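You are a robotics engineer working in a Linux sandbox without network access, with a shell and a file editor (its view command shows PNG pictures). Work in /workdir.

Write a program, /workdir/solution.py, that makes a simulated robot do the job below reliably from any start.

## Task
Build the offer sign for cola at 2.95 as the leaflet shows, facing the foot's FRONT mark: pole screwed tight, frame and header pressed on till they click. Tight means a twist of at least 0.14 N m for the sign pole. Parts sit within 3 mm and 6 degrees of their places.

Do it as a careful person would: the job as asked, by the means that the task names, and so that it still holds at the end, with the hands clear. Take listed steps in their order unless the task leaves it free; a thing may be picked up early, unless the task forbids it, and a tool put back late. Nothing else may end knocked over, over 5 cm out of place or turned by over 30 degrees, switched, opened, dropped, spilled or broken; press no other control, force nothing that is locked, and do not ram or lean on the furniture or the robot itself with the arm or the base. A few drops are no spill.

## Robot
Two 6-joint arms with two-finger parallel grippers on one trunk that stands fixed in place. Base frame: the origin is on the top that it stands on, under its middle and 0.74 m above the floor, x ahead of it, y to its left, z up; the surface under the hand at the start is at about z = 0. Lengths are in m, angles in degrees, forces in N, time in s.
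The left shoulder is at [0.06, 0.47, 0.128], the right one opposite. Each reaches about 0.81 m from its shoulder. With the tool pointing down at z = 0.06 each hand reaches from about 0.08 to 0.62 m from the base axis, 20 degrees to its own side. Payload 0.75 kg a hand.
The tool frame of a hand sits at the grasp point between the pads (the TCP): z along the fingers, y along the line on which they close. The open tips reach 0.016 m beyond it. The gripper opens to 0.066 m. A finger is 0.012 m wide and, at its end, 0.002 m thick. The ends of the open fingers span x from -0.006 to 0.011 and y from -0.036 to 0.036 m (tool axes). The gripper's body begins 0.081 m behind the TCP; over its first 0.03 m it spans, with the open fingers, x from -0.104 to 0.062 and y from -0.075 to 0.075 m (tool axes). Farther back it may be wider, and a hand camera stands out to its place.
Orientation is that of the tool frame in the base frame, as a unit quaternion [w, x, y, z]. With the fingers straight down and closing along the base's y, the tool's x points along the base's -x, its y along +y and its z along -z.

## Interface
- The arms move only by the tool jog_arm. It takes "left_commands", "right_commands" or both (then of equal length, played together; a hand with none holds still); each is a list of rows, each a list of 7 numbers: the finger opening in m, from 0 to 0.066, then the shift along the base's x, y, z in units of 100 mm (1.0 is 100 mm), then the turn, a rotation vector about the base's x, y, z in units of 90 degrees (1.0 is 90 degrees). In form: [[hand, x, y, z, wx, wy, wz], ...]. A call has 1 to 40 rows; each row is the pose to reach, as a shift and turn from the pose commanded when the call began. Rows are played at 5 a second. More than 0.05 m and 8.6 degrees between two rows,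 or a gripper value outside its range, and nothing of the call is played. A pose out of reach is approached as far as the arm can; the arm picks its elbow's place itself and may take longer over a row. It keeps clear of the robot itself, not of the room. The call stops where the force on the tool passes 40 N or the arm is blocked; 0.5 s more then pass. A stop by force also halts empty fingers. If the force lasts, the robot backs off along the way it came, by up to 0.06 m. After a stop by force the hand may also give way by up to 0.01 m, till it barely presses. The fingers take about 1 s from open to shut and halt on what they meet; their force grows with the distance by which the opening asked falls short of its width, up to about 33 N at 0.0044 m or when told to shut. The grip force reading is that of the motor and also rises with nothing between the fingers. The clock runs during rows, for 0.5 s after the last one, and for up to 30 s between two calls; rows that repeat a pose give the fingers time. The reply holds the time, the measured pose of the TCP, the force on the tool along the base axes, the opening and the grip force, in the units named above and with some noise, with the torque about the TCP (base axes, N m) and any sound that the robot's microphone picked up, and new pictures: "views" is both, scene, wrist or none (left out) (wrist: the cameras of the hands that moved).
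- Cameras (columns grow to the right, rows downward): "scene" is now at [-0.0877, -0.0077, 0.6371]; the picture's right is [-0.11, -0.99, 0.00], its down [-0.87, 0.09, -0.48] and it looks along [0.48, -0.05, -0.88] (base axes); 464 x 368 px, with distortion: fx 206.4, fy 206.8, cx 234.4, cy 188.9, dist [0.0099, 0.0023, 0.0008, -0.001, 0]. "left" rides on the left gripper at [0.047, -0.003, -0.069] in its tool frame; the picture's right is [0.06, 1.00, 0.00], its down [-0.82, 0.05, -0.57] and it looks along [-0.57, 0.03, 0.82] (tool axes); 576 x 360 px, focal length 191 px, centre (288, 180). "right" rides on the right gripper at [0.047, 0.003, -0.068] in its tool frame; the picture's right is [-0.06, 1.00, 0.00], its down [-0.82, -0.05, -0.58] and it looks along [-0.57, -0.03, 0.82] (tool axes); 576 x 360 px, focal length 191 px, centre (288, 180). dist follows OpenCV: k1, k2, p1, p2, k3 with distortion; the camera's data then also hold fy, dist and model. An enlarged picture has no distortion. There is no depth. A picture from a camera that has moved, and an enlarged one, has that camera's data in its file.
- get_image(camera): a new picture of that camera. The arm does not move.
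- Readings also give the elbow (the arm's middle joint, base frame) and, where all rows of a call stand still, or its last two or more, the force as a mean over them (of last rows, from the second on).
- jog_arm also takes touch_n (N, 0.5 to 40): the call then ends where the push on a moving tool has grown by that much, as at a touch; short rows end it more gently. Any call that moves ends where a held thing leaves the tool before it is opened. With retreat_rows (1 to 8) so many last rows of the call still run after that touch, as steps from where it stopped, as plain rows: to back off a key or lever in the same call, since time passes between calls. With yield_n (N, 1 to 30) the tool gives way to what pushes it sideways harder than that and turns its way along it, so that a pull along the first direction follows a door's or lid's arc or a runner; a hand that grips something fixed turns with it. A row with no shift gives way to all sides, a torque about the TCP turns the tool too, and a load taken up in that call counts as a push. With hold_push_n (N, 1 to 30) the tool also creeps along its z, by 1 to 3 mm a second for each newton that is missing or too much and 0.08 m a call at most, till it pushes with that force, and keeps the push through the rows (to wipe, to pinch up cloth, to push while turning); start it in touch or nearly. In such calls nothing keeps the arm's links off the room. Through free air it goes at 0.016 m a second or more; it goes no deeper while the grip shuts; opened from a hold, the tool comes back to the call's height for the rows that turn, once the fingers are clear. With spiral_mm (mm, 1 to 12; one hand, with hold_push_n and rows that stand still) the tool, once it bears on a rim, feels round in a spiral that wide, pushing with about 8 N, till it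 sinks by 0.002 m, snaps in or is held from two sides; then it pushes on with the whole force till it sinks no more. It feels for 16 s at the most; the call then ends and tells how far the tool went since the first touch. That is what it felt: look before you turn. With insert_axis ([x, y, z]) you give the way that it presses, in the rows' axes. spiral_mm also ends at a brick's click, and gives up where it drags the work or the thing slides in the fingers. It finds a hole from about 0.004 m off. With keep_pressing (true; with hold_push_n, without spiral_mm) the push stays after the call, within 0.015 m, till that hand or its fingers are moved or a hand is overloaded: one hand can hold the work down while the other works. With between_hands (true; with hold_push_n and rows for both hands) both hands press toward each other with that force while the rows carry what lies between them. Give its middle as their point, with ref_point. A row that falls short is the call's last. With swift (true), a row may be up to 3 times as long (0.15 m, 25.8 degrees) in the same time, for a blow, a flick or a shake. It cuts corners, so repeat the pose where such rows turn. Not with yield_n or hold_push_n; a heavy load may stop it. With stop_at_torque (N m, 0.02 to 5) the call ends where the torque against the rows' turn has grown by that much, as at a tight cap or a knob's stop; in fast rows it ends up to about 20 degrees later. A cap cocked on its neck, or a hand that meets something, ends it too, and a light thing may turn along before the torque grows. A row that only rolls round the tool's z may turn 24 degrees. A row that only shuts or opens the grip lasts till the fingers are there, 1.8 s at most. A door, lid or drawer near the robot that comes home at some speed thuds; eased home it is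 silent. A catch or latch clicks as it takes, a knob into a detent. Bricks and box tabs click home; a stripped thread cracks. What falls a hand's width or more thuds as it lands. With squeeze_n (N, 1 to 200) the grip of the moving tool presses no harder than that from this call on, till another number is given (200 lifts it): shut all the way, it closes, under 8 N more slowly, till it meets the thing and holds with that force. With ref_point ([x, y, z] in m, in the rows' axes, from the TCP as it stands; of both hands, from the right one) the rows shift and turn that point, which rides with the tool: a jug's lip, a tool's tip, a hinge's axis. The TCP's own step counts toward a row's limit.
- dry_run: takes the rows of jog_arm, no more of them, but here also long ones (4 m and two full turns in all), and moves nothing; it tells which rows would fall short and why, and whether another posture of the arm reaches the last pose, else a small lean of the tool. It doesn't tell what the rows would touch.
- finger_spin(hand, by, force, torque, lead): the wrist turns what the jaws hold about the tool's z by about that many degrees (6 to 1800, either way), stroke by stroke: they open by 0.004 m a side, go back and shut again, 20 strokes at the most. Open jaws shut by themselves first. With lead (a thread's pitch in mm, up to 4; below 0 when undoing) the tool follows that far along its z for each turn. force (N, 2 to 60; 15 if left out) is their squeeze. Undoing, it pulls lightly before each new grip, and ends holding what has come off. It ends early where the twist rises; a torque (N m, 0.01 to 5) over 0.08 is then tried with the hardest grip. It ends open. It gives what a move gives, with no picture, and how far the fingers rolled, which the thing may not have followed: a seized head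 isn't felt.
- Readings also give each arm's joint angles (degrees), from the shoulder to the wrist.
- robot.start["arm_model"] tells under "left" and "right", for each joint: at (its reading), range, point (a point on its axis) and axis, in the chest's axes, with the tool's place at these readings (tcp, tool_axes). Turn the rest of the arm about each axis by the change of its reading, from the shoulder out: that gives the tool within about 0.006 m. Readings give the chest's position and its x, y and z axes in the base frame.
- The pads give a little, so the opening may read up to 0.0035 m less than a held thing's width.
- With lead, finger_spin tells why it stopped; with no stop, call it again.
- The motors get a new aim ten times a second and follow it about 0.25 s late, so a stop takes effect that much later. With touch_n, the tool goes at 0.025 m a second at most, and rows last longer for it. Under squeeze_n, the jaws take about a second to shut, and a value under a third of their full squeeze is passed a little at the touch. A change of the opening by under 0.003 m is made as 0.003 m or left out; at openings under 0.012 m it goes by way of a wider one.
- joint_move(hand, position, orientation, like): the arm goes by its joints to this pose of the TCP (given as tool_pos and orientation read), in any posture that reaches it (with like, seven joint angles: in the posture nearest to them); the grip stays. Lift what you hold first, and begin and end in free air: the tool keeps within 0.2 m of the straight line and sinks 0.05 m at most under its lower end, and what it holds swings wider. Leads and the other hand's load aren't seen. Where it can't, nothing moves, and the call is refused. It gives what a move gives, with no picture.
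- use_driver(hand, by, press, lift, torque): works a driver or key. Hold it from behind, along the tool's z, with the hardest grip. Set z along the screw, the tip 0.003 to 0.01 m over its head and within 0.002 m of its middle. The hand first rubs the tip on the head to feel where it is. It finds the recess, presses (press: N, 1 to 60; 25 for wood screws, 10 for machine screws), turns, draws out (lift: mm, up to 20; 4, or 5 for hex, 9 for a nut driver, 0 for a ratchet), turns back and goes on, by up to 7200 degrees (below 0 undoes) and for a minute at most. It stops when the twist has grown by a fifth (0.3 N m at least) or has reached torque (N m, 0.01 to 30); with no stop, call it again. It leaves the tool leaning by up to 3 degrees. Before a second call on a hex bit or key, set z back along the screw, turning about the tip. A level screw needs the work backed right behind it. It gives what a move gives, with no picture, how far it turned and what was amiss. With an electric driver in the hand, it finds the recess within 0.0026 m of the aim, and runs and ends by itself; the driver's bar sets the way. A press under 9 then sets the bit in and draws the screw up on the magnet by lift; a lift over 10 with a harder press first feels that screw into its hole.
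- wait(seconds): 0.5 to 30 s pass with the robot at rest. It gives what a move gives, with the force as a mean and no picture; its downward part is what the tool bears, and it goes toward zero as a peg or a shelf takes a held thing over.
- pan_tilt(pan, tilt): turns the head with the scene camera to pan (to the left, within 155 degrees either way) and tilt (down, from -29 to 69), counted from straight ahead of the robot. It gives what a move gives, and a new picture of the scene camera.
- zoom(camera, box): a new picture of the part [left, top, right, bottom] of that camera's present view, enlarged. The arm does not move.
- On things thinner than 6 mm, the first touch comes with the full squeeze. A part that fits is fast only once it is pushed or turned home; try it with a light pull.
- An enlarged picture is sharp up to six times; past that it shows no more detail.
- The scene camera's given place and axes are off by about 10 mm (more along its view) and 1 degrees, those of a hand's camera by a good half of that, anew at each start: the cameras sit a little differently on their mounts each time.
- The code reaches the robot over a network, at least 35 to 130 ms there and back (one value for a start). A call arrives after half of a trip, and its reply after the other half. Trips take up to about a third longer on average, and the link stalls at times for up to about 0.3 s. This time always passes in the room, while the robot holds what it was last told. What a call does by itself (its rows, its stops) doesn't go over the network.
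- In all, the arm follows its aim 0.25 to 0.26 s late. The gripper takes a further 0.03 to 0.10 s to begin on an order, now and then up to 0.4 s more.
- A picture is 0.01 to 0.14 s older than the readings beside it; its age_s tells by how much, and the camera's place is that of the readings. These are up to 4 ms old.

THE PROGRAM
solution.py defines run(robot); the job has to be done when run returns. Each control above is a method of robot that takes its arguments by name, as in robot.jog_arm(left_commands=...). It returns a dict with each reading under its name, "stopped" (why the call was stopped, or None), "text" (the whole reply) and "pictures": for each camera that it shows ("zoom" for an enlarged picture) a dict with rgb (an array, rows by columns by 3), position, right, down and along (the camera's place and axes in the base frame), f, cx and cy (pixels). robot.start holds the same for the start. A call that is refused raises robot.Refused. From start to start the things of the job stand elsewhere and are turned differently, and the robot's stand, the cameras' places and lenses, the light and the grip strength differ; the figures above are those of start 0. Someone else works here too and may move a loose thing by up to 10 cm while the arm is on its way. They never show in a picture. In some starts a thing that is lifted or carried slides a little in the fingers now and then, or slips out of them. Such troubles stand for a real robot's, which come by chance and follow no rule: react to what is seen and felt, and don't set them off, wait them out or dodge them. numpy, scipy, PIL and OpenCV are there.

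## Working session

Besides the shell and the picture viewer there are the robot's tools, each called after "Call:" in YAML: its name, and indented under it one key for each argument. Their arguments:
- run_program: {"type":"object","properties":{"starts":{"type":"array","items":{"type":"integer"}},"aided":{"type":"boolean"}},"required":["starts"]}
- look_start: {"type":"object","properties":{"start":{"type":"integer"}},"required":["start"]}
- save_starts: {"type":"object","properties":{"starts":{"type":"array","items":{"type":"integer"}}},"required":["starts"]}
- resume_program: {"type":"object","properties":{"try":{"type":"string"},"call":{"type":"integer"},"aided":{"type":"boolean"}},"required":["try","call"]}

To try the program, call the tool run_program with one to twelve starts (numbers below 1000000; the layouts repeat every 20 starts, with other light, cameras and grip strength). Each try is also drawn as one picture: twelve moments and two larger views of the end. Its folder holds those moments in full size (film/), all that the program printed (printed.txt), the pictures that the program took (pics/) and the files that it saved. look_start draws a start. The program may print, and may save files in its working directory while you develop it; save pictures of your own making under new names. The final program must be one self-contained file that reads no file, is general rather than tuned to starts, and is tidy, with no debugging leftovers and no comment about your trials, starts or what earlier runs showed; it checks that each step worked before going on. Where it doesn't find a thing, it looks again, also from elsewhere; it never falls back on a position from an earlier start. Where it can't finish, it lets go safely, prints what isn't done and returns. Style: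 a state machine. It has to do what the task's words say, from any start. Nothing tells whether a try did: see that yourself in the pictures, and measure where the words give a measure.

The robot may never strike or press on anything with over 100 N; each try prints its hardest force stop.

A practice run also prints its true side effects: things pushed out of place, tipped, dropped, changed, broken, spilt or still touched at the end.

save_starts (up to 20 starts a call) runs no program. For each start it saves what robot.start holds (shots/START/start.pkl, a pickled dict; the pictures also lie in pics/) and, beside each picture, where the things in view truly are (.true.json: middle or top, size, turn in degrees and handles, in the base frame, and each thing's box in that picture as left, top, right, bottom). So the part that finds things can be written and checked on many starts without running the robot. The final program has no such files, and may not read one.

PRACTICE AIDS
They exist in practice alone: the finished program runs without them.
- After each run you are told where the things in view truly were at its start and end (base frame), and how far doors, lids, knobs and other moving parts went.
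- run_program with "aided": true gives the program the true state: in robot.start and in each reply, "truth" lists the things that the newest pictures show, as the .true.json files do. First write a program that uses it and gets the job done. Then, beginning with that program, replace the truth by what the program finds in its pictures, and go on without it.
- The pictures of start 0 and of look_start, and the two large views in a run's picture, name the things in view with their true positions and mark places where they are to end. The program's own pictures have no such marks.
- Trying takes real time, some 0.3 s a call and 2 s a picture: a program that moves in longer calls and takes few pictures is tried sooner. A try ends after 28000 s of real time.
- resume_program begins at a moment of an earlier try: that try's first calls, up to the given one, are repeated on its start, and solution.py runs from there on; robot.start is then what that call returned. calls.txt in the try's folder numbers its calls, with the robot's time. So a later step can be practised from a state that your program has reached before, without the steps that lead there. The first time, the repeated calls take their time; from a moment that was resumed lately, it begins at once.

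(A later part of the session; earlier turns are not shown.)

```bash
cd /workdir && cat src/g_cell.py src/h_survey.py
```

```text
# ---------------------------------------------------------------- moving and looking

RUN_UP = np.array([1, -1.5, -1.5, 1.5, 1.5, 3]) * DEG
STIFFNESS = np.array([250, 280, 185, 45, 45, 10])
PARKED = {"left": at(340, 470, 260, DOWN), "right": at(340, -470, 260, DOWN)}
NEAR = spread(40, 40, 40, 20, 20, 20)


class Trouble(Exception):
    """A step did not work."""


class Cell:
    """The robot's controls in terms of true poses."""

    def __init__(self, robot):
        self.robot, self.world, self.readings = robot, World(), dict(robot.start)
        self.lens = dict(robot.start["pictures"])
        self.command = {hand: self.reading(hand) for hand in HANDS}
        self.lead = {hand: np.array([0.2, -0.6, 1.4, -1.1, -1.4, 0]) * DEG for hand in HANDS}
        self.opening, self.grasp, self.clicked = {hand: 0.066 for hand in HANDS}, {}, False
        self.nominal = {hand: inv(self.reading(hand)) @ read_camera(self.lens[hand]) for hand in HANDS}
        self.nominal["scene"] = read_camera(self.lens["scene"])
        self.take(robot.start)

    def reading(self, hand):
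        w, x, y, z = self.readings[hand + "_orientation"]
        return pose(self.readings[hand + "_tool_pos"], Rotation.from_quat([x, y, z, w]).as_matrix())

    def width(self, hand):
        return self.readings[hand + "_width"]

    def take(self, reply):
        self.readings.update(reply)
        self.clicked |= "snap" in reply.get("text", "")
        for hand in HANDS:
            if hand + "_tool_pos" in reply:
                self.world.joints[hand] = joints_for(hand, self.reading(hand))
        return reply

    def call(self, control, **arguments):
        return self.take(getattr(self.robot, control)(**arguments))

    def posture(self, hand):
        return self.world.joints[hand] + self.world.x[self.world.zero[hand]]

    def aim(self, hand, q):
        """The command that brings the joints truly to these angles."""
        return tool_at(hand, q - self.world.x[self.world.zero[hand]] + self.lead[hand])

    def play(self, hand, poses, **options):
        """Commands these poses, one a row."""
        for first in range(0, len(poses), 40):
            part = poses[first:first + 40]
            rows = [[self.opening[hand], *map(float, offset(T, self.command[hand]) / np.repeat([0.1, np.pi / 2], 3))] for T in part]
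            reply = self.call("jog_arm", **{hand + "_commands": rows}, **options)
            self.command[hand] = self.reading(hand) if reply["stopped"] else part[-1]
            if reply["stopped"]:
                break
        return reply

    def follow(self, hand, poses, shift, angle=4 * DEG, **options):
        """Passes through poses at a pace of so many metres and radians a row, starting and ending softly."""
        poses = [self.command[hand], *poses]
        steps = np.array([offset(B, A) for A, B in zip(poses, poses[1:])])
        cost = np.maximum(np.linalg.norm(steps[:, :3], axis=1) / shift, np.linalg.norm(steps[:, 3:], axis=1) / angle)
        cost = np.r_[0, np.cumsum(cost + 1e-9)]
        pace = np.ones(int(cost[-1]) + 2)
        pace[[0, -1]] = 0.5
        rows = []
        for c in np.cumsum(pace) / pace.sum() * cost[-1]:
            i = min(np.searchsorted(cost, c) - 1, len(steps) - 1)
            rows.append(moved(poses[i], steps[i] * (c - cost[i]) / (cost[i + 1] - cost[i])))
        return self.play(hand, rows, **options)

    def go(self, hand, joints, shift, angle=4 * DEG):
        if self.follow(hand, self.aim(hand, np.array(joints)), shift, angle)["stopped"]:
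            raise Trouble(f"the {hand} arm was stopped")

    def line(self, hand, T, pace=0.012):
        self.go(hand, [joints_for(hand, T)], pace)

    def travel(self, hand, T):
        """Takes the tool to a pose by a free path."""
        space = self.space(hand)
        route = space.path(self.posture(hand), joints_for(hand, T))
        if route is None:
            raise Trouble(f"the {hand} arm has no free way")
        pace = 0.7 if self.world.carried(hand) else 1
        self.world.loosen(hand, np.abs(route[-1] - route[0]).max())
        self.go(hand, np.vstack([space.sweep(a, b) for a, b in zip(route, route[1:])]), 0.04 * pace, 7.5 * DEG * pace)

    def park(self, hand):
        if not self.is_at(hand, PARKED[hand], NEAR):
            self.travel(hand, PARKED[hand])

    def withdraw(self, hand):
        """Leaves whatever the hand is near, lifting a load and drawing empty fingers back, and parks it."""
        T = self.world.place(hand)
        away = at(z=50) @ T if self.world.carried(hand) else T @ at(z=-50)
        if not self.is_at(hand, PARKED[hand], NEAR) and ease(joints_for(hand, away)) > 0:
            self.line(hand, away)
        self.park(hand)

    def is_at(self, hand, T, tolerance, point=np.eye(4)):
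        """Whether a point of the tool is within the tolerance, in its own axes, of where this pose puts it."""
        return (np.abs(offset(inv(T @ point) @ self.world.place(hand) @ point, np.eye(4))) <= tolerance).all()

    def arrive(self, hand, T, way, tolerance, point=np.eye(4)):
        """Comes to a pose through a free one.

        Each try runs up from the same side, so that the joints' friction repeats and can be allowed for.
        """
        goal, free = joints_for(hand, T), joints_for(hand, way)
        for _ in range(4):
            self.go(hand, [free, free + RUN_UP, free, goal], 0.012, 2 * DEG)
            if self.is_at(hand, T, tolerance, point):
                return
            gain = 0.7 if self.is_at(hand, T, 3 * tolerance, point) else 1
            self.lead[hand] = np.clip(self.lead[hand] + gain * (goal - self.posture(hand)), -4 * DEG, 4 * DEG)

    def push(self, hand, T, force):
        """Commands a pose and so much beyond it as the soft joints need to push there with this force."""
        q = joints_for(hand, T)
        slope = (tool_at(hand, q + 1e-6 * np.eye(6))[:, :3, 3] - T[:3, 3]) / 1e-6
        return self.follow(hand, [self.aim(hand, q + slope @ force / STIFFNESS)], 0.003)

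    def roll(self, hand, angle, step, **options):
        """Rolls the tool about its z, so many degrees a row. Tells whether it was stopped."""
        start, count = self.command[hand], int(abs(angle) / step) + 1
        poses = [start @ at(R=rz(angle * (i + 1) / count)) for i in range(count)]
        rows = int(160 / step)
        return any(self.play(hand, poses[i:i + rows], **options)["stopped"] for i in range(0, count, rows))

    def grip(self, hand, opening, **options):
        self.opening[hand] = float(opening)
        self.play(hand, [self.command[hand]] * 2, **options)
        return self.width(hand)

    def holds(self, hand):
        width = self.grasp[hand].width
        return max(width - 0.005, 0.001) < self.width(hand) < width + 0.003

    def arm(self, hand):
        return arm_boxes(hand, self.posture(hand), self.width(hand))

    def solids(self, without=()):
        """The fixtures and the things that stand about."""
        world = self.world
        return FIXTURES + [(world.place(name), thing.shape.hull) for name, thing in world.things.items()
                           if len(thing.shape.hull) and not {*without, *HANDS} & {*world.lineage(name)}]

    def space(self, hand):
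        """The room that an arm has with what it carries."""
        world, other = self.world, OTHER[hand]
        load = [apply(world.relative(name), skin(SHAPES[name].hull, 0.012)) for name in world.carried(hand)]
        solids = self.solids() + self.arm(other) + [(world.place(name), SHAPES[name].hull) for name in world.carried(other)]
        return Space(hand, np.vstack([hand_points(self.width(hand)), *load]), solids)

    def turn_head(self, pan):
        self.lens["scene"] = self.call("pan_tilt", pan=pan, tilt=60)["pictures"]["scene"]
        self.nominal["scene"] = read_camera(self.lens["scene"])

    def picture(self, camera, points, margin):
        """An enlarged picture that holds these points; None where they are out of view."""
        lens = self.lens[camera]
        height, width = lens["rgb"].shape[:2]
        Q = apply(inv(self.world.camera(camera, self.nominal[camera])), points)
        Q = Q[Q[:, 2] > 0.02]
        if not len(Q):
            return None
        uv, border = Q[:, :2] / Q[:, 2:] * lens["f"] + [lens["cx"], lens["cy"]], margin * lens["f"] / Q[:, 2:]
        size = np.array([width, height])
        lo, hi = np.maximum((uv - border).min(0), 0), np.minimum((uv + border).max(0), size)
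        if (hi <= lo).any():
            return None
        half = size / 2 * np.clip(((hi - lo) / size).max(), 1 / 6, 0.99)
        middle = np.clip((lo + hi) / 2, half, size - half)
        picture = self.call("zoom", camera=camera, box=[*map(float, middle - half), *map(float, middle + half)])["pictures"]["zoom"]
        if camera in HANDS:
            self.world.joints[camera] = joints_for(camera, read_camera(picture) @ inv(self.nominal[camera]))
        return picture

    def view(self, camera, picture, name, alone=False):
        """A picture for finding a thing in, knowing what blocks the sight (alone: but for what rides on it)."""
        world = self.world
        blockers = [(thing.shape, world.place(other)) for other, thing in world.things.items()
                    if len(thing.shape.hull) and other != name and not (alone and name in world.lineage(other))]
        blockers += [(Shape(np.c_[boxes.reshape(-1, 6) / MM, np.zeros(len(boxes))]), T)
                     for hand in HANDS if hand != camera for T, boxes in self.arm(hand)]
        view = View(picture, world.camera(camera, self.nominal[camera]), blockers)
        if camera in HANDS and name in SHAPES:
            for side, shadow in itertools.product((-1, 1), FINGER_SHADOWS):
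                view.cover(apply(world.place(camera), (shadow + [0, self.width(camera) / 2, 0]) * [1, side, 1]))
        return view

    def sight(self, camera, name, spots=(), least=0.4):
        """Looks at a thing, closely at the given spots of it. Gives its pose as this camera sees it, or None."""
        world, shape = self.world, self.world.things[name].shape
        covariance = world.expect(name, camera, self.nominal[camera])[1]
        margin = 3 * np.sqrt(np.diag(covariance)[:3].max()) + 3 * MM
        corners = shape.corners if len(shape.hull) else np.array([end for wire in shape.wires for end in wire[:2]]) * MM
        pictures = [self.picture(camera, apply(world.place(name), points), margin + extra)
                    for points, extra in [(corners, 0)] + [(np.reshape(spot, (-1, 3)) * MM, 5 * MM) for spot in spots]]
        views = [self.view(camera, picture, name) for picture in pictures if picture is not None]
        return self.absorb(camera, name, views, least) if views else None

    def absorb(self, camera, name, views, least):
        """Fits a thing to views of it and, if it is there, learns from them."""
        world = self.world
        J, covariance = world.expect(name, camera, self.nominal[camera])
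        fit = locate(views, world.things[name].shape, world.place(name), covariance)
        if fit.quality < least:
            return None
        seen = inv(views[0].T) @ fit.T
        world.learn(name, J, covariance, fit)
        return world.camera(camera, self.nominal[camera]) @ seen

    def find_fingers(self, hand):
        """Learns where the hand's camera sits from its view of the fingertips."""
        self.world.put(hand + " fingers", fingers(self.width(hand)), hand, np.eye(4), spread(0.3, 0.2, 0.3, 0.3, 0.3, 0.2))
        return self.sight(hand, hand + " fingers", least=0.5) is not None


# ---------------------------------------------------------------- finding things on the table

AREA = np.array([(x, y, 0) for x in (0.02, 0.55) for y in (-0.5, 0.47)])
WIDE_PLACES = ((-40, 55), (40, 55))
NARROW_PLACES = ((-52, 0), (0, 0), (52, 0), (-30, -55), (30, -55))
NUMBERS = ("two", "three", "five", "seven", "nine")

# How a thing looks from afar: the ways it can rest, the step of the headings to try, its colour
# (as shares of the table's; None where only its contours show), and its area in m^2.
Looks = namedtuple("Looks", "rests step colour area")
LOOKS = {
    "foot": Looks([np.eye(3)], 180, lambda r, g, b: (r < 0.5) & (b < 0.5) & (r < 1.3 * b), 0.016),
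    "holder": Looks([np.eye(3)], 45, lambda r, g, b: (r > 1.45 * b) & (g > 1.1 * b) & (g < 2.2 * b), 0.018),
    "frame": Looks([np.eye(3), rx(98.4), rx(-97.8)], 180, lambda r, g, b: (r > 1.8 * g) & (g < 1.5 * b), 0.012),
    "header": Looks([np.eye(3), rx(90), rx(-90), rx(180)], 180, lambda r, g, b: (g > 2 * b) & (r > 2 * b), 0.006),
    "pole": Looks([np.eye(3), ry(94.6)], 30, None, 0.003),
    **{name: Looks([rx(90), rx(-90)], 30, None, 0.003) for name in ("cola", *NUMBERS)},
}


def resting(shape, R):
    """The pose in which a shape, so turned, rests on the table round the origin."""
    points = shape.ridges(2 * MM)[0] @ R.T
    middle = (points.min(0) + points.max(0)) / 2
    return pose([-middle[0], -middle[1], -min(points[:, 2].min(), 0) if R[2, 2] > 0.99 else -points[:, 2].min()], R)


def patches(view, looks):
    """The patches of a view with about a thing's colour and size: their middles and headings, the likeliest first."""
    if looks.colour:
        found = looks.colour(*np.moveaxis(view.image / np.median(view.image[view.mask > 0], axis=0), 2, 0))
    else:
        grey, known = view.image.mean(2), view.mask.astype(np.float32)
        ground = cv2.GaussianBlur(grey * known, (0, 0), 3) / (cv2.GaussianBlur(known, (0, 0), 3) + 1e-6)
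        busy = cv2.GaussianBlur(np.abs(grey - ground) * known, (0, 0), 1.5) > 0.022 * np.median(grey)
        disc = cv2.getStructuringElement(cv2.MORPH_ELLIPSE, (9, 9))
        found = cv2.morphologyEx(cv2.morphologyEx(busy * view.mask, cv2.MORPH_CLOSE, disc[2:-2, 2:-2]), cv2.MORPH_OPEN, disc) > 0
    count, labels = cv2.connectedComponents(cv2.morphologyEx(found * view.mask, cv2.MORPH_CLOSE, np.ones((3, 3))))
    result = []
    for label_ in range(1, count):
        points = view.ground(np.argwhere(labels == label_)[:, ::-1], 0.015)
        middle, sight = points.mean(0), points.mean(0) - view.T[:3, 3]
        share = len(points) * (sight @ view.T[:3, 2]) ** 3 / (view.f ** 2 * abs(sight[2])) / looks.area
        if 0.2 < share < 3 and min(np.linalg.norm(middle - SHOULDER[hand]) for hand in HANDS) < 0.7 and middle[0] > -0.15:
            along = np.linalg.eigh(np.cov(points[:, :2].T))[1][:, 1]
            result.append((abs(np.log(share)), middle * [1, 1, 0], np.arctan2(along[1], along[0]) / DEG))
    return [patch[1:] for patch in sorted(result, key=lambda patch: patch[0])]


def wide_tiles(view, holder):
    """How purple (above 0) or green (below) the two wide places of the holder look."""
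    faces = [[(x + dx, y - 2, z) for dx in range(-28, 29, 8) for z in (55, 62, 69)] for x, y in WIDE_PLACES]
    uv = view.project(apply(holder, np.array(faces) * MM))[0].astype(np.float32)
    r, g, b = np.moveaxis(cv2.remap(view.image, uv, None, cv2.INTER_LINEAR, borderMode=cv2.BORDER_REPLICATE) + 1, 2, 0)
    return np.median(np.where(g > r, r - g, np.maximum(b - g, 0)) / (r + g + b), axis=1)


def evidence(view, name, fit):
    """How well a fitted pose explains the picture: by the outline and by the prints that face the camera."""
    total = fit.quality
    for design in SHAPES[name].prints:
        if unit(apply(inv(fit.T), view.T[:3, 3]) - design.points.mean(0)) @ design.normal > 0.25:
            total += 0.3 * (view.likeness(design, [fit.T])[0] - 0.35)
    if name == "holder":
        total += 2 * np.minimum(np.abs(wide_tiles(view, fit.T)), 0.1).sum()
    return total


class Survey:
    """Finds things anew, wherever they lie."""

    def __init__(self, cell):
        self.cell, self.world = cell, cell.world

    def lookouts(self):
        """Takes up one point of view after the other and gives its camera."""
        for hand in HANDS:
            self.cell.park(hand)
        yield "scene"
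        for pan in (25, -25, 0):
            self.cell.turn_head(pan)
            yield "scene"
        for hand, side in zip(HANDS, (1, -1)):
            if not self.world.carried(hand):
                self.cell.travel(hand, at(230, side * 200, 240, DOWN))
                yield hand
                self.cell.park(hand)

    def find(self, name):
        search = {"leaflet": self.find_leaflet, "tiles": self.read_tiles}.get(name, lambda camera: self.find_part(camera, name))
        if not any(search(camera) for camera in self.lookouts()):
            raise Trouble(f"no camera shows the {name}")

    def find_leaflet(self, camera):
        view = self.cell.view(camera, self.cell.picture(camera, np.vstack([AREA, AREA + [0.2, 0, 0.3]]), 0), "leaflet")
        design, random = SHAPES["leaflet"].prints[0], np.random.default_rng(0)
        best = np.array([450, 0, -90])
        for reach, count in (((250, 450, 30), 30000), ((20, 20, 8), 2000), ((6, 6, 3), 2000)):
            tries = best + random.uniform(-1, 1, (count, 3)) * reach
            scores = np.concatenate([view.likeness(design, [at(x, y, 0, rz(yaw)) for x, y, yaw in part])
                                     for part in np.split(tries, count // 2000)])
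            best = tries[scores.argmax()]
        if scores.max() > 0.6:
            self.world.put("leaflet", SHAPES["leaflet"], None, at(*best[:2], 0, rz(best[2])), spread(10, 10, 1, 1, 1, 2))
        return scores.max() > 0.6

    def overview(self, camera, name):
        """A view of the whole work area in which the robot and the other known things are left out."""
        view = self.cell.view(camera, self.cell.picture(camera, AREA, 0), name, alone=True)
        arms = [solid for hand in HANDS if hand != camera for solid in self.cell.arm(hand)]
        for T, boxes in self.cell.solids(without=[name]) + arms:
            for box in boxes + np.array([-4, 4]) * MM:
                corners = apply(T, list(itertools.product(*box)))
                if view.project(corners)[1].min() > 0.05:
                    view.cover(corners)
        return view

    def find_part(self, camera, name):
        return self.examine(camera, name, patches(self.overview(camera, name), LOOKS[name])[:4])

    def confirm(self, camera, name):
        """Takes a closer look at a thing on the table, with an open mind as to which way round it is."""
        T = max((self.world.place(name) @ inv(resting(SHAPES[name], R)) for R in LOOKS[name].rests), key=lambda T: T[2, 2])
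        return self.examine(camera, name, [(T[:3, 3] * [1, 1, 0], yaw_of(T))])

    def examine(self, camera, name, places):
        """Tries each way that a thing can rest at each place (middle, heading), and keeps the one that fits."""
        cell, world, shape, looks = self.cell, self.world, SHAPES[name], LOOKS[name]
        size, former = np.ptp(shape.corners, axis=0).max(), world.things.get(name)
        sigma, best = spread(0.1 * size / MM, 0.1 * size / MM, 0.3, 0.3, 0.3, min(0.4 * looks.step, 12)), (0,)
        for middle, heading in places:
            picture = cell.picture(camera, middle[None] + [0, 0, 0.02], size / 2 + 0.035)
            if picture is None or best[0] > 0.55:
                continue
            view = cell.view(camera, picture, name, alone=True)
            for R in looks.rests:
                for yaw in [0] if name == "pole" and R[2, 2] > 0.99 else range(0, 360, looks.step):
                    world.put(name, shape, None, pose(middle, rz(heading + yaw)) @ resting(shape, R), sigma)
                    fit = locate([view], shape, world.place(name), world.expect(name, camera, cell.nominal[camera])[1])
                    best = max(best, (evidence(view, name, fit), fit.T, R, view), key=lambda option: option[0])
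        if best[0] < 0.3:
            world.things.pop(name, None)
            world.things.update({name: former} if former else {})
            return False
        _, T, R, view = best
        T = T @ inv(resting(shape, R))
        world.put(name, shape, None, pose([*T[:2, 3], 0], rz(yaw_of(T))) @ resting(shape, R), sigma)
        cell.absorb(camera, name, [view], 0)
        return True

    def read_tiles(self, camera):
        """Tells which tile stands in which place of the holder."""
        cell, world = self.cell, self.world
        holder = world.place("holder")
        picture = cell.picture(camera, apply(holder, SHAPES["holder"].corners * [1, 1, 3.5]), 0.01)
        if picture is None:
            return False
        view = cell.view(camera, picture, "holder")
        shifts = list(itertools.product(range(-4, 5), range(-8, 9)))
        scores = np.array([[view.likeness(SHAPES[name].prints[0], [holder @ at(x + dx, y, 10 + dz) for dx, dz in shifts]).max()
                            for x, y in NARROW_PLACES] for name in NUMBERS])
        order = max(itertools.permutations(range(5)), key=lambda order: scores[range(5), order].sum())
        purple = wide_tiles(view, holder)
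        if scores[range(5), order].min() < 0.6 or np.ptp(purple) < 0.05:
            return False
        places = [WIDE_PLACES[purple.argmax()], WIDE_PLACES[purple.argmin()], *(NARROW_PLACES[i] for i in order)]
        for name, (x, y) in zip(("cola", "tea", *NUMBERS), places):
            world.put(name, SHAPES[name], "holder", at(x, y, 10), spread(0.5, 0.3, 0.3, 1, 0.5, 0.5))
        return True
```

```bash
cd /workdir && cat src/i_plan.py
```

```text
# ---------------------------------------------------------------- grasps and plans

# In the leaflet's order: where each part goes on its parent, how far above that (mm) it
# begins to enter, and whether it has to be pressed till it clicks.
Seat = namedtuple("Seat", "parent T entry clicks")
SEATS = {
    "pole": Seat("foot", at(z=22), 9, False),
    "frame": Seat("foot", at(z=80), 12, True),
    "cola": Seat("frame", at(-60.3, 0, 18), 44, False),
    "two": Seat("frame", at(-5.1, 0, 18), 44, False),
    "nine": Seat("frame", at(39.1, 0, 18), 44, False),
    "five": Seat("frame", at(77.3, 0, 18), 44, False),
    "header": Seat("frame", at(z=75), 10, True),
}
X, Y, Z = np.eye(3)
TILTS = (0, -15, 15, -30, 30, -45, 45)

# The tool's pose in the part's frame, the part's width there, the opening with which
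# the fingers come round it, and whether it can be mounted so.
Grasp = namedtuple("Grasp", "T width opening cost mounts")
Step = namedtuple("Step", "state hand grasp T")


def pinches(points, closing, pointing, tilts, width, cost=0.0, mounts=False, spare=20):
    """Grasps with the pads' middle at these points (mm), each way round and tilted about the closing line."""
    return [Grasp(at(*point, np.c_[np.cross(side * closing, pointing), side * closing, pointing] @ ry(tilt)) @ at(-2, 0, -8),
                  width * MM, (width + spare) * MM, cost + (tilt / 50) ** 2, mounts)
            for point in points for side in (1, -1) for tilt in tilts]


def tile_grasps(half):
    edge = half - 7
    return (pinches([(0, 0, 60)], Y, -Z, TILTS, 4, mounts=True)
            + pinches([(-edge, 0, 59), (edge, 0, 59)], Y, -Z, TILTS, 4, 1.0, mounts=True)
            + pinches([(edge, 0, 14)], Y, -X, (0, -30, 30), 4, 0.5) + pinches([(-edge, 0, 14)], Y, X, (0, -30, 30), 4, 0.5)
            + [grasp for side in (1, -1) if half < 25
               for grasp in pinches([(0, side * 7, 20)], X, -side * Y, TILTS[:3], 2 * half, 1.0)])


def pole_grasps():
    tilts = (0, -30, 30, -45, 45, -60, 60, -75, 75, -90, 90)
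    grasps = [grasp for roll in range(30, 180, 30) for grasp in pinches([(0, 0, 44)], rz(roll) @ Y, -Z, tilts, 22, mounts=True)]
    for spare, cost in ((20, 0), (4, 2)):
        grasps += pinches([(0, 0, 44)], Y, -Z, tilts, 22, cost, True, spare)
        grasps += pinches([(0, 0, 9)], Y, X, TILTS[:3], 29, cost, False, spare) + pinches([(0, 0, 9)], Y, -X, TILTS[:3], 29, cost, False, spare)
    return grasps


GRASPS = {
    "pole": pole_grasps(),
    "frame": (pinches([(0, 0, 14)], Y, -Z, (0, -10, 10), 24, mounts=True)
              + pinches([(-80, 0, 14), (80, 0, 14)], Y, -Z, TILTS, 24, 0.5)
              + pinches([(58.2, 0.2, 52)], Y, -Z, TILTS, 11.6)
              + pinches([(x, 14.2, 9) for x in (-65, -40, 40, 65)], Z, -Y, TILTS[:3], 18, 1.0)
              + pinches([(x, -7, 9) for x in (-60, 39)], Z, Y, TILTS[:3], 18, 1.0)),
    "header": (pinches([(0, 0, 27)], Y, -Z, TILTS, 16, mounts=True)
               + pinches([(-60, 0, 27), (60, 0, 27)], Y, -Z, TILTS, 16)
               + pinches([(-60, 0, 11), (60, 0, 11)], Y, Z, TILTS, 16)
               + [grasp for side in (1, -1)
                  for grasp in pinches([(x, side * 3.5, 19) for x in (-65, -45, 45, 65)], Z, -side * Y, TILTS[:5], 38, 0.5)]),
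    "cola": tile_grasps(33),
    **{name: tile_grasps(16) for name in ("two", "nine", "five")},
}


def rate(cell, hand, poses, opening, solids):
    """The cost of standing at these poses, which grows as the joints' range or the room runs out."""
    q = joints_for(hand, np.array(poses))
    easy = ease(q - cell.world.x[cell.world.zero[hand]]).min()
    if easy < 3:
        return np.inf
    fingertips = Space(hand, finger_points(opening), solids).clearance(q, -MM).min()
    palm = Space(hand, PALM_SKIN, solids).clearance(q).min()
    if fingertips < -4 * MM or palm < 4 * MM:
        return np.inf
    room = np.array([easy / 14, fingertips / 0.01, palm / 0.03])
    return 3 * (np.maximum(1 - room, 0) ** 2).sum() + 10 * (fingertips < 1.5 * MM)


class Planner:
    """Chooses the hands and grasps by which one part gets to its seat, handing it over where needed."""

    def __init__(self, cell, name):
        self.cell, self.world, self.name = cell, cell.world, name
        self.solids, self.hull = cell.solids(without=[name]), [(np.eye(4), SHAPES[name].hull)]
        self.grasps = [grasp for grasp in GRASPS[name] if gap(apply(grasp.T, PALM_SKIN), self.hull) > 0.003]
        self.rates, self.meetings = {}, {}

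    def rate(self, hand, poses, opening):
        key = (hand, opening, (np.round(poses, 4) + 0.0).tobytes())
        if key not in self.rates:
            self.rates[key] = rate(self.cell, hand, poses, opening, self.solids)
        return self.rates[key]

    def pick_cost(self, hand, grasp):
        T = self.world.place(self.name) @ grasp.T
        return self.rate(hand, [T, T @ at(z=-45), T @ at(z=-90), at(z=50) @ T], grasp.opening)

    def mounting(self, hand, grasp):
        """The cost of mounting with this grasp, and the best way round for the part on its parent."""
        seat, options = SEATS[self.name], [(np.inf, None)]
        for yaw in range(0, 360, 30) if self.name == "pole" else [0]:
            S = seat.T @ at(R=rz(yaw))
            T = self.world.place(seat.parent) @ S @ grasp.T
            options.append((self.rate(hand, [T, T @ at(z=-45), at(z=seat.entry + 40) @ T], grasp.opening), S))
        return min(options, key=lambda option: option[0])

    def meeting(self, giver, first, second):
        """The part's pose at which it can pass from the first grasp to the other hand's second, or None."""
        taker, random = OTHER[giver], np.random.default_rng(0)
        tools = {giver: np.array([first.T @ at(z=-back) for back in (0, 25, 50)]),
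                 taker: np.array([second.T @ at(z=-back) for back in (0, 45, 90)])}
        for (a, b), (grasp, other) in zip(((giver, taker), (taker, giver)), ((first, second), (second, first))):
            if gap(apply(tools[a], hand_points(grasp.opening)), [(other.T, hand_boxes(other.opening))]).min() < 0.012:
                return None
        wrists = {hand: apply(tools[hand][0], -HAND_LENGTH * Z) for hand in HANDS}
        middle, across = (first.T[:3, 3] + second.T[:3, 3]) / 2, unit(wrists["left"] - wrists["right"])
        ahead = unit(np.cross(across, wrists["left"] - middle + 1e-4))
        R = rot(random.uniform(-1, 1, (1500, 3)) * [0.5, 1.2, 0.6]) @ np.array([ahead, across, np.cross(ahead, across)])
        T = np.tile(np.eye(4), (len(R), 1, 1))
        T[:, :3, :3], T[:, :3, 3] = R, random.uniform((0.2, -0.12, 0.2), (0.42, 0.12, 0.34), (len(R), 3)) - R @ middle
        q = {hand: joints_for(hand, T[:, None] @ tools[hand]) for hand in HANDS}
        easy = np.minimum(*(ease(q[hand]).min(1) for hand in HANDS))
        for i in np.argsort(-easy)[:60]:
            load = apply(T[i], skin(SHAPES[self.name].hull, 0.02))
            if easy[i] > 10 and gap(load, self.solids) > 0.04 and all(
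                    Space(hand, hand_points(0.04), self.solids).clearance(q[hand][i]).min() > 0.035 and
                    Space(hand, PALM_SKIN, arm_boxes(OTHER[hand], q[OTHER[hand]][i, 0], 0.04)[1:]).clearance(q[hand][i]).min() > 0.035
                    for hand in HANDS):
                return T[i]
        return None

    def can_meet(self, giver, i, j):
        if (giver, i, j) not in self.meetings:
            self.meetings[giver, i, j] = self.meeting(giver, self.grasps[i], self.grasps[j])
        return self.meetings[giver, i, j] is not None

    def next_step(self):
        """The first step of the cheapest plan."""
        holder, grasps = self.world.things[self.name].parent, self.grasps
        indices = range(len(grasps))
        if holder in HANDS:
            grasps.append(self.cell.grasp[holder]._replace(T=inv(self.world.relative(self.name))))
            firsts = [(holder, len(grasps) - 1, 0)]
        else:
            firsts = [(hand, i, self.pick_cost(hand, grasps[i])) for hand in HANDS for i in indices]
        lasts = {(hand, i): self.mounting(hand, grasp) for hand in HANDS for i, grasp in enumerate(grasps) if grasp.mounts}
        plans = []
        for hand, i, pick in (first for first in firsts if first[2] < np.inf):
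            for (last, k), (mount, _) in lasts.items():
                if hand == last and i == k:
                    chains = [(i,)]
                elif hand != last:
                    chains = [(i, k)] if k in indices else []
                else:
                    chains = [(i, j, k) for j in indices] if k in indices and self.name != "pole" else []
                plans += [(pick + mount + sum(5 + grasps[j].cost for j in chain), hand, chain) for chain in chains if mount < np.inf]
        for _, hand, chain in sorted(plans):
            if all(self.can_meet(*edge) for edge in zip((hand, OTHER[hand]), chain, chain[1:])):
                if holder not in HANDS:
                    return Step("pick", hand, grasps[chain[0]], None)
                if len(chain) == 1:
                    return Step("mount", hand, grasps[chain[0]], lasts[hand, chain[0]][1])
                return Step("hand_over", OTHER[hand], grasps[chain[1]], self.meetings[hand, chain[0], chain[1]])
        raise Trouble(f"there is no way to bring the {self.name} to its place")


def round_collar(hand, foot, roll):
    """The upright tool pose with the pads round the pole's collar, at this angle of the last joint."""
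    q = joints_for(hand, pose(apply(foot, 40 * MM * Z), DOWN))
    return tool_at(hand, np.r_[q[:5], roll * DEG]) @ at(x=-1)


def screwing(cell):
    """The hand that screws the pole best, and the angles of its last joint between which it turns freely."""
    solids, rolls, options = cell.solids(without=["pole"]), range(-150, 151, 30), []
    for hand in HANDS:
        poses = [round_collar(hand, cell.world.place("foot"), roll) for roll in rolls]
        costs = [rate(cell, hand, [T, T @ at(z=-90)], 0.056, solids) for T in poses]
        options += [(max(costs[i:j + 1]) - (j - i), hand, rolls[i], rolls[j]) for i in range(len(rolls)) for j in range(i + 2, len(rolls))]
    if min(options)[0] == np.inf:
        raise Trouble("no hand can turn the pole")
    return min(options)[1:]


def free_place(cell, hand):
    """A tool pose, leaning as now, at which the hand's load is down on a clear part of the table."""
    space, random, R = cell.space(hand), np.random.default_rng(0), cell.world.place(hand)[:3, :3]
    height = 2 * MM - (space.points @ R.T)[:, 2].min()
    for x, y, yaw in random.uniform((0.1, -0.45, -180), (0.5, 0.45, 180), (300, 3)):
        T = pose((x, y, height), rz(yaw) @ R)
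        q = joints_for(hand, np.array([T, at(z=60) @ T]))
        if ease(q).min() > 10 and space.clearance(q, -1).min() > 0.03:
            return T
    raise Trouble("there is no room to set the part down")
```

```bash
cd /workdir && cat src/j_job.py; ls src; cat dev/dbg.py dev/mk.py dev/off.py dev/lib.py
```

```text
# ---------------------------------------------------------------- the job

SETBACKS = 12
SEARCH = ((0, 0), (0, 0), (0, 1), (0, -1), (1, 0), (-1, 0))
GRIP_SLACK = spread(2.5, 0.3, 3, 1, 3, 1)
SLIDE = spread(2, 0.2, 2, 0.5, 3, 0.5)
TIGHT = 0.24


class Missing(Trouble):
    def __init__(self, name):
        super().__init__(f"the {name} is not where it was")
        self.name = name


class Job:
    """The state machine: each state is a method that gives the name of the next one."""

    def __init__(self, robot):
        self.cell = Cell(robot)
        self.world, self.finder = self.cell.world, Survey(self.cell)
        self.todo, self.unknown = list(SEATS), ["leaflet", "foot", "holder", "frame", "header", "tiles", "pole"]
        self.step, self.setbacks = None, []

    def run(self, state="calibrate"):
        while state != "done":
            try:
                state = getattr(self, state)()
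            except (Trouble, self.cell.robot.Refused) as trouble:
                print(f"Setback in {state}: {trouble}.")
                self.setbacks.append(trouble)
                if state in ("give_up", "finish"):
                    state = {"give_up": "finish", "finish": "done"}[state]
                else:
                    state = "recover" if len(self.setbacks) < SETBACKS else "give_up"
        print("Not done: " + ", ".join(self.todo) + "." if self.todo else "The sign is built.")

    @property
    def part(self):
        return self.todo[0]

    # States

    def calibrate(self):
        for hand in HANDS:
            self.cell.find_fingers(hand)
        return "survey"

    def survey(self):
        while self.unknown:
            self.finder.find(self.unknown[0])
            self.unknown.pop(0)
        return "choose"

    def choose(self):
        if not self.todo:
            return "finish"
        self.step = Planner(self.cell, self.part).next_step()
        if self.step.state != "hand_over":
            self.cell.park(OTHER[self.step.hand])
        return self.step.state

    def pick(self):
        cell, world, name = self.cell, self.world, self.part
        _, hand, grasp, _ = self.step
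        planned = world.place(name)
        cell.grip(hand, grasp.opening)
        cell.travel(hand, planned @ grasp.T @ at(z=-90))
        parent = world.things[name].parent
        if parent:
            self.see(hand, parent)
        elif not self.finder.confirm(hand, name):
            raise Missing(name)
        if (np.abs(offset(world.place(name), planned)) > spread(30, 30, 30, 15, 15, 15)).any():
            return "choose"
        self.take_hold(hand, grasp)
        cell.line(hand, at(z=50) @ world.place(hand))
        self.in_hand(hand)
        return "choose"

    def hand_over(self):
        cell, world = self.cell, self.world
        _, taker, grasp, T = self.step
        giver = OTHER[taker]
        cell.park(taker)
        cell.travel(giver, T @ inv(world.relative(self.part)))
        self.in_hand(giver)
        cell.grip(taker, grasp.opening)
        cell.travel(taker, world.place(self.part) @ grasp.T @ at(z=-90))
        self.take_hold(taker, grasp)
        self.let_go(giver)
        self.in_hand(taker)
        return "choose"

    def mount(self):
        cell, world, name = self.cell, self.world, self.part
        hand, seat = self.step.hand, SEATS[name]
        cell.travel(hand, world.place(seat.parent) @ self.step.T @ at(z=seat.entry + 40) @ inv(world.relative(name)))
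        for aside in SEARCH:
            T = self.line_up(hand, aside)
            cell.clicked = False
            cell.push(hand, at(z=max(seat.entry - 13, 0)) @ T, -8 * Z)
            if offset(world.place(hand), T)[2] < (seat.entry - 5) * MM:
                break
            cell.line(hand, at(z=seat.entry + 15) @ T)
        else:
            raise Trouble(f"the {name} does not enter its place")
        cell.line(hand, T, 0.005)
        for force in range(14, 45, 5) if seat.clicks else [4]:
            if not cell.clicked and cell.readings[hand + "_force"][2] < 35:
                cell.push(hand, T, -force * Z)
        cell.line(hand, T, 0.005)
        if seat.clicks and not cell.clicked:
            raise Trouble(f"the {name} does not click")
        world.put(name, SHAPES[name], seat.parent, self.step.T, spread(0.5, 0.5, 2, 0.5, 0.5, 1))
        world.doubt("foot", spread(1, 1, 0, 0, 0, 0.5))
        self.let_go(hand)
        return "screw" if name == "pole" else "check"

    def screw(self):
        cell, world = self.cell, self.world
        hand, first, last = screwing(cell)
        self.step = self.step._replace(hand=hand)
        cell.park(OTHER[hand])
        cell.grip(hand, 0.056)
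        cell.travel(hand, round_collar(hand, world.place("foot"), first) @ at(z=-90))
        turned, snug = 0, False
        while turned < 6 * 360:
            for _ in range(2):
                T = round_collar(hand, self.see(hand, "foot"), first)
                cell.arrive(hand, T, T @ at(z=-20), spread(1.5, 1, 1.5, 1, 1, 10))
            if cell.grip(hand, 0, squeeze_n=200 if snug else 20) < 0.024:
                raise Missing("pole")
            stopped = cell.roll(hand, 45, 1.5, stop_at_torque=TIGHT) if snug else cell.roll(hand, last - first, 12, stop_at_torque=0.14)
            angle = cell.posture(hand)[5] / DEG - first
            cell.grip(hand, 0.056, squeeze_n=200)
            world.doubt("foot", spread(1, 1, 0, 0, 0, 1))
            if snug and stopped:
                world.put("pole", SHAPES["pole"], "foot", at(z=18), spread(0.2, 0.2, 2, 0.3, 0.3, 1))
                cell.line(hand, T @ at(z=-75))
                return "check"
            cell.roll(hand, -angle, 22)
            turned, snug = turned + max(angle, 45), stopped
        raise Trouble("the pole does not come tight")

    def check(self):
        hand, name = self.step.hand, self.part
        wanted = self.parent_seen(hand) @ (at(z=18) if name == "pole" else SEATS[name].T)
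        error = offset(inv(wanted) @ self.see(hand, name), np.eye(4))
        if (np.abs(error) > spread(2.5, 2.5, 2.5, 4, 4, 180 if name == "pole" else 4)).any():
            raise Trouble(f"the {name} does not sit in its place")
        self.todo.pop(0)
        return "choose"

    def recover(self):
        """Backs off, and notes what has to be looked for again."""
        cell, world, trouble = self.cell, self.world, self.setbacks[-1]
        for hand in sorted(HANDS, key=lambda hand: len(world.carried(hand))):
            for name in world.carried(hand):
                if not cell.holds(hand):
                    del world.things[name]
                    self.unknown.append(name)
            if not world.carried(hand) and cell.opening[hand] == 0:
                cell.grip(hand, min(cell.width(hand) + 0.02, 0.066), squeeze_n=200)
            cell.withdraw(hand)
        if isinstance(trouble, Missing) and trouble.name in world.things:
            root = world.lineage(trouble.name)[-1]
            again = len(self.setbacks) > 1 and str(self.setbacks[-2]) == str(trouble)
            if root not in HANDS:
                self.unknown.append(trouble.name if again else root)
        return "survey"

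    def give_up(self):
        """Sets down on the table what a hand still holds."""
        cell, world = self.cell, self.world
        for hand in HANDS:
            cell.withdraw(hand)
            for name in world.carried(hand):
                T = free_place(cell, hand)
                cell.travel(hand, at(z=60) @ T)
                cell.line(hand, T, 0.005)
                world.hand_to(name, None, GRIP_SLACK)
                self.let_go(hand)
        return "finish"

    def finish(self):
        for hand in HANDS:
            self.cell.park(hand)
        return "done"

    # What the states share

    def see(self, hand, name, spots=()):
        """A thing's pose as a hand's camera sees it."""
        T = self.cell.sight(hand, name, spots, 0.2)
        if T is None:
            raise Missing(name)
        return T

    def in_hand(self, hand):
        """Checks that the part is still held, and gives the tool's pose in the part's frame."""
        if not self.cell.holds(hand):
            raise Trouble(f"the {self.part} has left the hand")
        self.world.doubt(self.part, SLIDE)
        return inv(self.see(hand, self.part)) @ self.world.place(hand)

    def parent_seen(self, hand):
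        """The pose of what the part goes on. The frame hides under the header, so there the foot stands for it."""
        if self.part in ("pole", "frame"):
            return self.see(hand, "foot")
        if self.part == "header":
            return self.see(hand, "foot") @ self.world.relative("frame")
        x = SEATS[self.part].T[0, 3] / MM
        return self.see(hand, "frame", [[(x - 25, 0, 62), (x + 25, 0, 62)]])

    def take_hold(self, hand, grasp):
        """Brings the fingers round the part, looking at it on the way, and shuts them."""
        cell, world, name = self.cell, self.world, self.part
        tolerance = spread(1.5, 1, 2, 1, 1.5, 1.5)
        cell.line(hand, self.see(hand, name) @ grasp.T @ at(z=-45))
        for _ in range(4):
            T = self.see(hand, name) @ grasp.T
            if cell.is_at(hand, T @ at(z=-16), 1.3 * tolerance):
                break
            cell.arrive(hand, T @ at(z=-16), T @ at(z=-45), tolerance)
        cell.line(hand, T, 0.005)
        cell.grasp[hand] = grasp
        cell.grip(hand, 0)
        if not cell.holds(hand):
            raise Missing(name)
        world.put(name, SHAPES[name], hand, inv(grasp.T), GRIP_SLACK)

    def let_go(self, hand):
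        self.cell.grip(hand, self.cell.grasp[hand].width + 0.02)
        self.cell.line(hand, self.world.place(hand) @ at(z=-45))

    def line_up(self, hand, aside):
        """Brings the part just over its place, a little aside if asked. Gives the tool's pose for the part at home."""
        cell, entry = self.cell, SEATS[self.part].entry
        tolerance = spread(0.6, 0.5, 1.5, 0.6, 0.5, 0.4)
        for _ in range(4):
            G = self.in_hand(hand)
            T = self.parent_seen(hand) @ at(*aside) @ self.step.T @ G
            if cell.is_at(hand, at(z=entry + 4) @ T, 1.3 * tolerance, inv(G)):
                break
            cell.arrive(hand, at(z=entry + 4) @ T, at(z=entry + 22) @ T, tolerance, inv(G))
        return T


def run(robot):
    Job(robot).run()
a_geom.py
b_shapes.py
c_vision.py
d_arm.py
e_world.py
f_space.py
g_cell.py
h_survey.py
i_plan.py
j_job.py


# ---- development harness
import pickle, time, base64, zlib, io
from PIL import Image
np.set_printoptions(precision=1, suppress=True, linewidth=200)
SHOW = np.array([1e3] * 3 + [1 / DEG] * 3)
LOG = []; TRUTH = {}; OFFSET = [0]; CELL = []
def N(): return len(LOG) + OFFSET[0]
def draw(view, shape, T):
    im = (255 * (view.rgb / 255.) ** 0.7).astype(np.uint8).copy()
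    im[view.mask == 0] = im[view.mask == 0] * 0.7
    pts, uv, depth, n, l, kind = view.outline(shape, T, 1.5 * MM)
    for (u, v), k in zip(uv, kind):
        cv2.circle(im, (int(u * 16), int(v * 16)), 10, [(0, 255, 255), (0, 0, 255), (0, 255, 0), (255, 0, 255)][k], -1, cv2.LINE_AA, 4)
    return im
_locate = locate; LAST = []
def locate(views, shape, E, cov):
    fit = _locate(views, shape, E, cov); LAST[:] = [views, shape, E, cov, fit]; return fit
_absorb = Cell.absorb
def absorb(self, camera, name, views, least):
    r = _absorb(self, camera, name, views, least); views, shape, E, cov, fit = LAST; e = offset(fit.T, E); n = N()
    print(f'    #{n} {camera} sees {name}: q {fit.quality:.2f} off', e * SHOW, 'chi %.0f' % (e @ np.linalg.solve(cov, e)), 'sd', np.sqrt(np.diag(np.linalg.inv(np.linalg.inv(cov) + fit.information))) * SHOW, '' if r is not None else 'REJECTED')
    Image.fromarray(np.hstack([draw(v, shape, fit.T) for v in views])).save(f'fit_{n:03d}_{camera}_{name.replace(" ", "_")}.jpg', quality=85)
    key = {id(s): k for k, s in SHAPES.items()}
    pickle.dump((camera, name, [(v.rgb, v.f, v.centre, v.T, v.mask) for v in views], [(key.get(id(s)), U) for s, U in views[0].blockers], E, cov, fit.T), open(f'fit_{n:03d}.pkl', 'wb'))
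    return r
Cell.absorb = absorb
_evidence = evidence; EV = []
def evidence(view, name, fit):
    EV.append((_evidence(view, name, fit), fit.T)); return EV[-1][0]
_examine = Survey.examine
def examine(self, camera, name, places):
    EV.clear(); r = _examine(self, camera, name, places)
    if EV:
        b, T = max(EV, key=lambda e: e[0])
        o = [e for e, U in EV if np.linalg.norm(U[:3, 3] - T[:3, 3]) > .015 or (U[:3, 2] @ T[:3, 2] < .9 if name == 'pole' else np.abs(offset(U, T)[3:]).max() > .35)]
        print(f'    examined {name} by {camera}: best {b:.2f} next {max(o, default=0):.2f} at', T[:3, 3] * 1e3, 'z', T[:3, 2])
    return r
Survey.examine = examine
_call = Cell.call
def _logged(self, control, **k):
    r = _call(self, control, **k); LOG.append(control)
    for t in r.get('truth', []): TRUTH[t['name']] = t
    extra = [l for l in r['text'].split('\n') if not l.startswith(('t:', 'left_', 'right_', 'chest', 'head', 'left joints', 'right joints')) and 'times; it has' not in l]
    extra = [l for l in extra if l != 'taken' and l != r['stopped']]
    if extra or r['stopped']: print(f'    #{N()} {control} t={r.get("t")} stopped={r["stopped"]} | ' + ' | '.join(extra)[:300])
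    return r
Cell.call = _logged
_arrive = Cell.arrive
def arrive(self, hand, T, way, tol, point=np.eye(4)):
    n = N(); _arrive(self, hand, T, way, tol, point)
    print(f'    #{N()} arrive {hand} in {N() - n}:', offset(inv(T @ point) @ self.world.place(hand) @ point, np.eye(4)) * SHOW)
Cell.arrive = arrive
_push = Cell.push
def push(self, hand, T, force):
    r = _push(self, hand, T, force)
    print(f'    #{N()} push {force[2]:.0f}: off', offset(self.world.place(hand), T) * SHOW, 'F', self.readings[hand + '_force']); return r
Cell.push = push
_grip = Cell.grip
def grip(self, hand, opening, **k):
    r = _grip(self, hand, opening, **k)
    if opening == 0: print(f'    #{N()} {hand} shut on {r * 1e3:.1f} force', self.readings[hand + '_finger_force'])
    return r
Cell.grip = grip
_roll = Cell.roll
def roll(self, hand, angle, step, **k):
    q = self.world.joints[hand][5]; r = _roll(self, hand, angle, step, **k)
    if k: print(f'    #{N()} rolled {(self.world.joints[hand][5] - q) / DEG:.0f} torque', self.readings[hand + '_torque'], 'width', self.width(hand))
    return r
Cell.roll = roll
_is_at = Cell.is_at
def is_at(self, hand, T, tol, point=np.eye(4)):
    import sys
    r = _is_at(self, hand, T, tol, point)
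    if sys._getframe(1).f_code.co_name in ('line_up', 'take_hold'): print('      there?', r, offset(inv(T @ point) @ self.world.place(hand) @ point, np.eye(4)) * SHOW)
    return r
Cell.is_at = is_at
def freeze(job):
    c, w = job.cell, job.world
    d = {k: v for k, v in c.__dict__.items() if k not in ('robot', 'world', 'grasp', 'lens', 'readings')}
    d['readings'] = {k: v for k, v in c.readings.items() if k.startswith(('left', 'right', 't')) and k != 'truth'}
    step = job.step and (job.step.state, job.step.hand, tuple(job.step.grasp), job.step.T)
    return dict(cell=d, lens={k: v | {'rgb': v['rgb'].shape} for k, v in c.lens.items()}, grasp={k: tuple(g) for k, g in c.grasp.items()},
                world={k: v for k, v in w.__dict__.items() if k != 'things'}, things={n: (t.parent, t.reference, t.index) for n, t in w.things.items() if n in SHAPES},
                job={k: v for k, v in job.__dict__.items() if k not in ('cell', 'world', 'finder', 'step', 'setbacks')}, step=step, calls=N())
def thaw(robot, st):
    job = Job.__new__(Job); c = job.cell = Cell.__new__(Cell); w = job.world = c.world = World(); c.robot = robot
    c.__dict__.update(st['cell']); w.__dict__.update(st['world']); job.__dict__.update(st['job']); job.setbacks = []; job.finder = Survey(c)
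    c.lens = {k: v | {'rgb': np.zeros(v['rgb'])} for k, v in st['lens'].items()}; c.grasp = {k: Grasp(*g) for k, g in st['grasp'].items()}
    w.things = {n: Thing(SHAPES[n], *t) for n, t in st['things'].items()}
    s = st['step']; job.step = s and Step(s[0], s[1], Grasp(*s[2]), s[3]); OFFSET[0] = st['calls']
    return job
def _wrap(name):
    f = getattr(Job, name)
    def g(self):
        tag = self.todo[0] if self.todo else ''
        if name != 'choose':
            s = self.step; more = ''
            if name in ('pick', 'hand_over', 'mount'): more = f'{s.hand} pad {apply(s.grasp.T, [.002, 0, .008]) * 1e3} z {s.grasp.T[:3, 2]} x {s.grasp.T[:3, 0]} open {s.grasp.opening * 1e3:.0f}'
            print(f'== {name} {tag} #{N()} t={self.cell.readings["t"]} cpu={time.process_time():.0f}', more)
        pickle.dump(freeze(self) | dict(state=name), open(f'state_{N():03d}_{name}_{tag}.pkl', 'wb'))
        if (name, tag) == STOP: return 'done'
        return f(self)
    setattr(Job, name, g)
for _n in ('survey', 'choose', 'pick', 'hand_over', 'mount', 'screw', 'check', 'recover', 'give_up', 'finish'): _wrap(_n)
STOP = None; BLOB = None
def run(robot):
    if BLOB:
        st = pickle.loads(zlib.decompress(base64.b64decode(BLOB))); thaw(robot, st).run(st['state'])
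    else: Job(robot).run()
"""mk.py [state.pkl] [extra.py] [state:part to stop at]: builds solution.py from src with the harness"""
import sys,glob,pickle,base64,zlib
s=''.join(open(f).read() for f in sorted(glob.glob('/workdir/src/[a-y]_*.py')))
if 'final' not in sys.argv:
    s+=open('/workdir/dev/dbg.py').read()
    for a in sys.argv[1:]:
        if a.endswith('.pkl'):
            raw=open(a,'rb').read(); s+='BLOB=%r\n'%base64.b64encode(zlib.compress(raw)).decode(); print('resume at call',pickle.loads(raw)['calls'])
        elif a.endswith('.py'): s+=open(a).read()
        else: s+='STOP=%r\n'%(tuple(a.split(':')),)
open('/workdir/solution.py','w').write(s); compile(s,'solution.py','exec')
"""offline access to saved states"""
exec(open('/workdir/dev/lib.py').read())
_d=open('/workdir/dev/dbg.py').read(); OFFSET=[0]
exec(_d[_d.index('def thaw'):_d.index('def _wrap')])
def load(run,n,what=''):
    return thaw(None,pickle.load(open(sorted(glob.glob(f'/workdir/runs/{run}*/state_{n:03d}_{what}*.pkl'))[0],'rb')))
import glob,pickle,sys,time
for f in sorted(glob.glob('/workdir/src/[a-y]_*.py')): exec(compile(open(f).read(),f,'exec'))
from PIL import Image
np.set_printoptions(precision=3,suppress=True,linewidth=200)
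def q2R(q): return Rotation.from_quat([*q[1:],q[0]]).as_matrix()
def sheet(ims,cols=3,out='/workdir/pics/m.png'):
    h=max(i.shape[0] for i in ims);w=max(i.shape[1] for i in ims)
    W=np.zeros((h*((len(ims)+cols-1)//cols),w*cols,3),np.uint8)
    for k,i in enumerate(ims): W[k//cols*h:k//cols*h+i.shape[0],k%cols*w:k%cols*w+i.shape[1]]=i
    Image.fromarray(W).save(out)
def gam(im,g=0.6): return (255*(im/255.)**g).astype(np.uint8)
SHOW = np.array([1e3] * 3 + [1 / DEG] * 3)
SH=SHAPES
def loadfit(run,n):
    cam,name,vs,bl,E,cov,T=pickle.load(open(glob.glob(f'/workdir/runs/{run}*/fit_{n:03d}.pkl')[0],'rb'))
    V=[]
    for rgb,f,c,Tc,mask in vs:
        v=View(dict(rgb=rgb,f=f,cx=c[0]+.5,cy=c[1]+.5),Tc,[(SH[k],U) for k,U in bl if k in SH]);v.mask=mask;V.append(v)
    return V,bl,E,cov,T
def draw(view,items,scale=1,box=None,g=.7):
    im=cv2.resize(gam(view.rgb,g),None,fx=scale,fy=scale,interpolation=cv2.INTER_CUBIC)
    for shape,T in items:
        pts,uv,depth,n,l,kind=view.outline(shape,T,MM)
        for (u,v),k in zip((uv+.5)*scale-.5,kind): cv2.circle(im,(int(u*16),int(v*16)),14,[(0,255,255),(0,0,255),(0,255,0),(255,0,255)][k],-1,cv2.LINE_AA,4)
    return im if box is None else im[box[1]*scale:box[3]*scale,box[0]*scale:box[2]*scale]
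```

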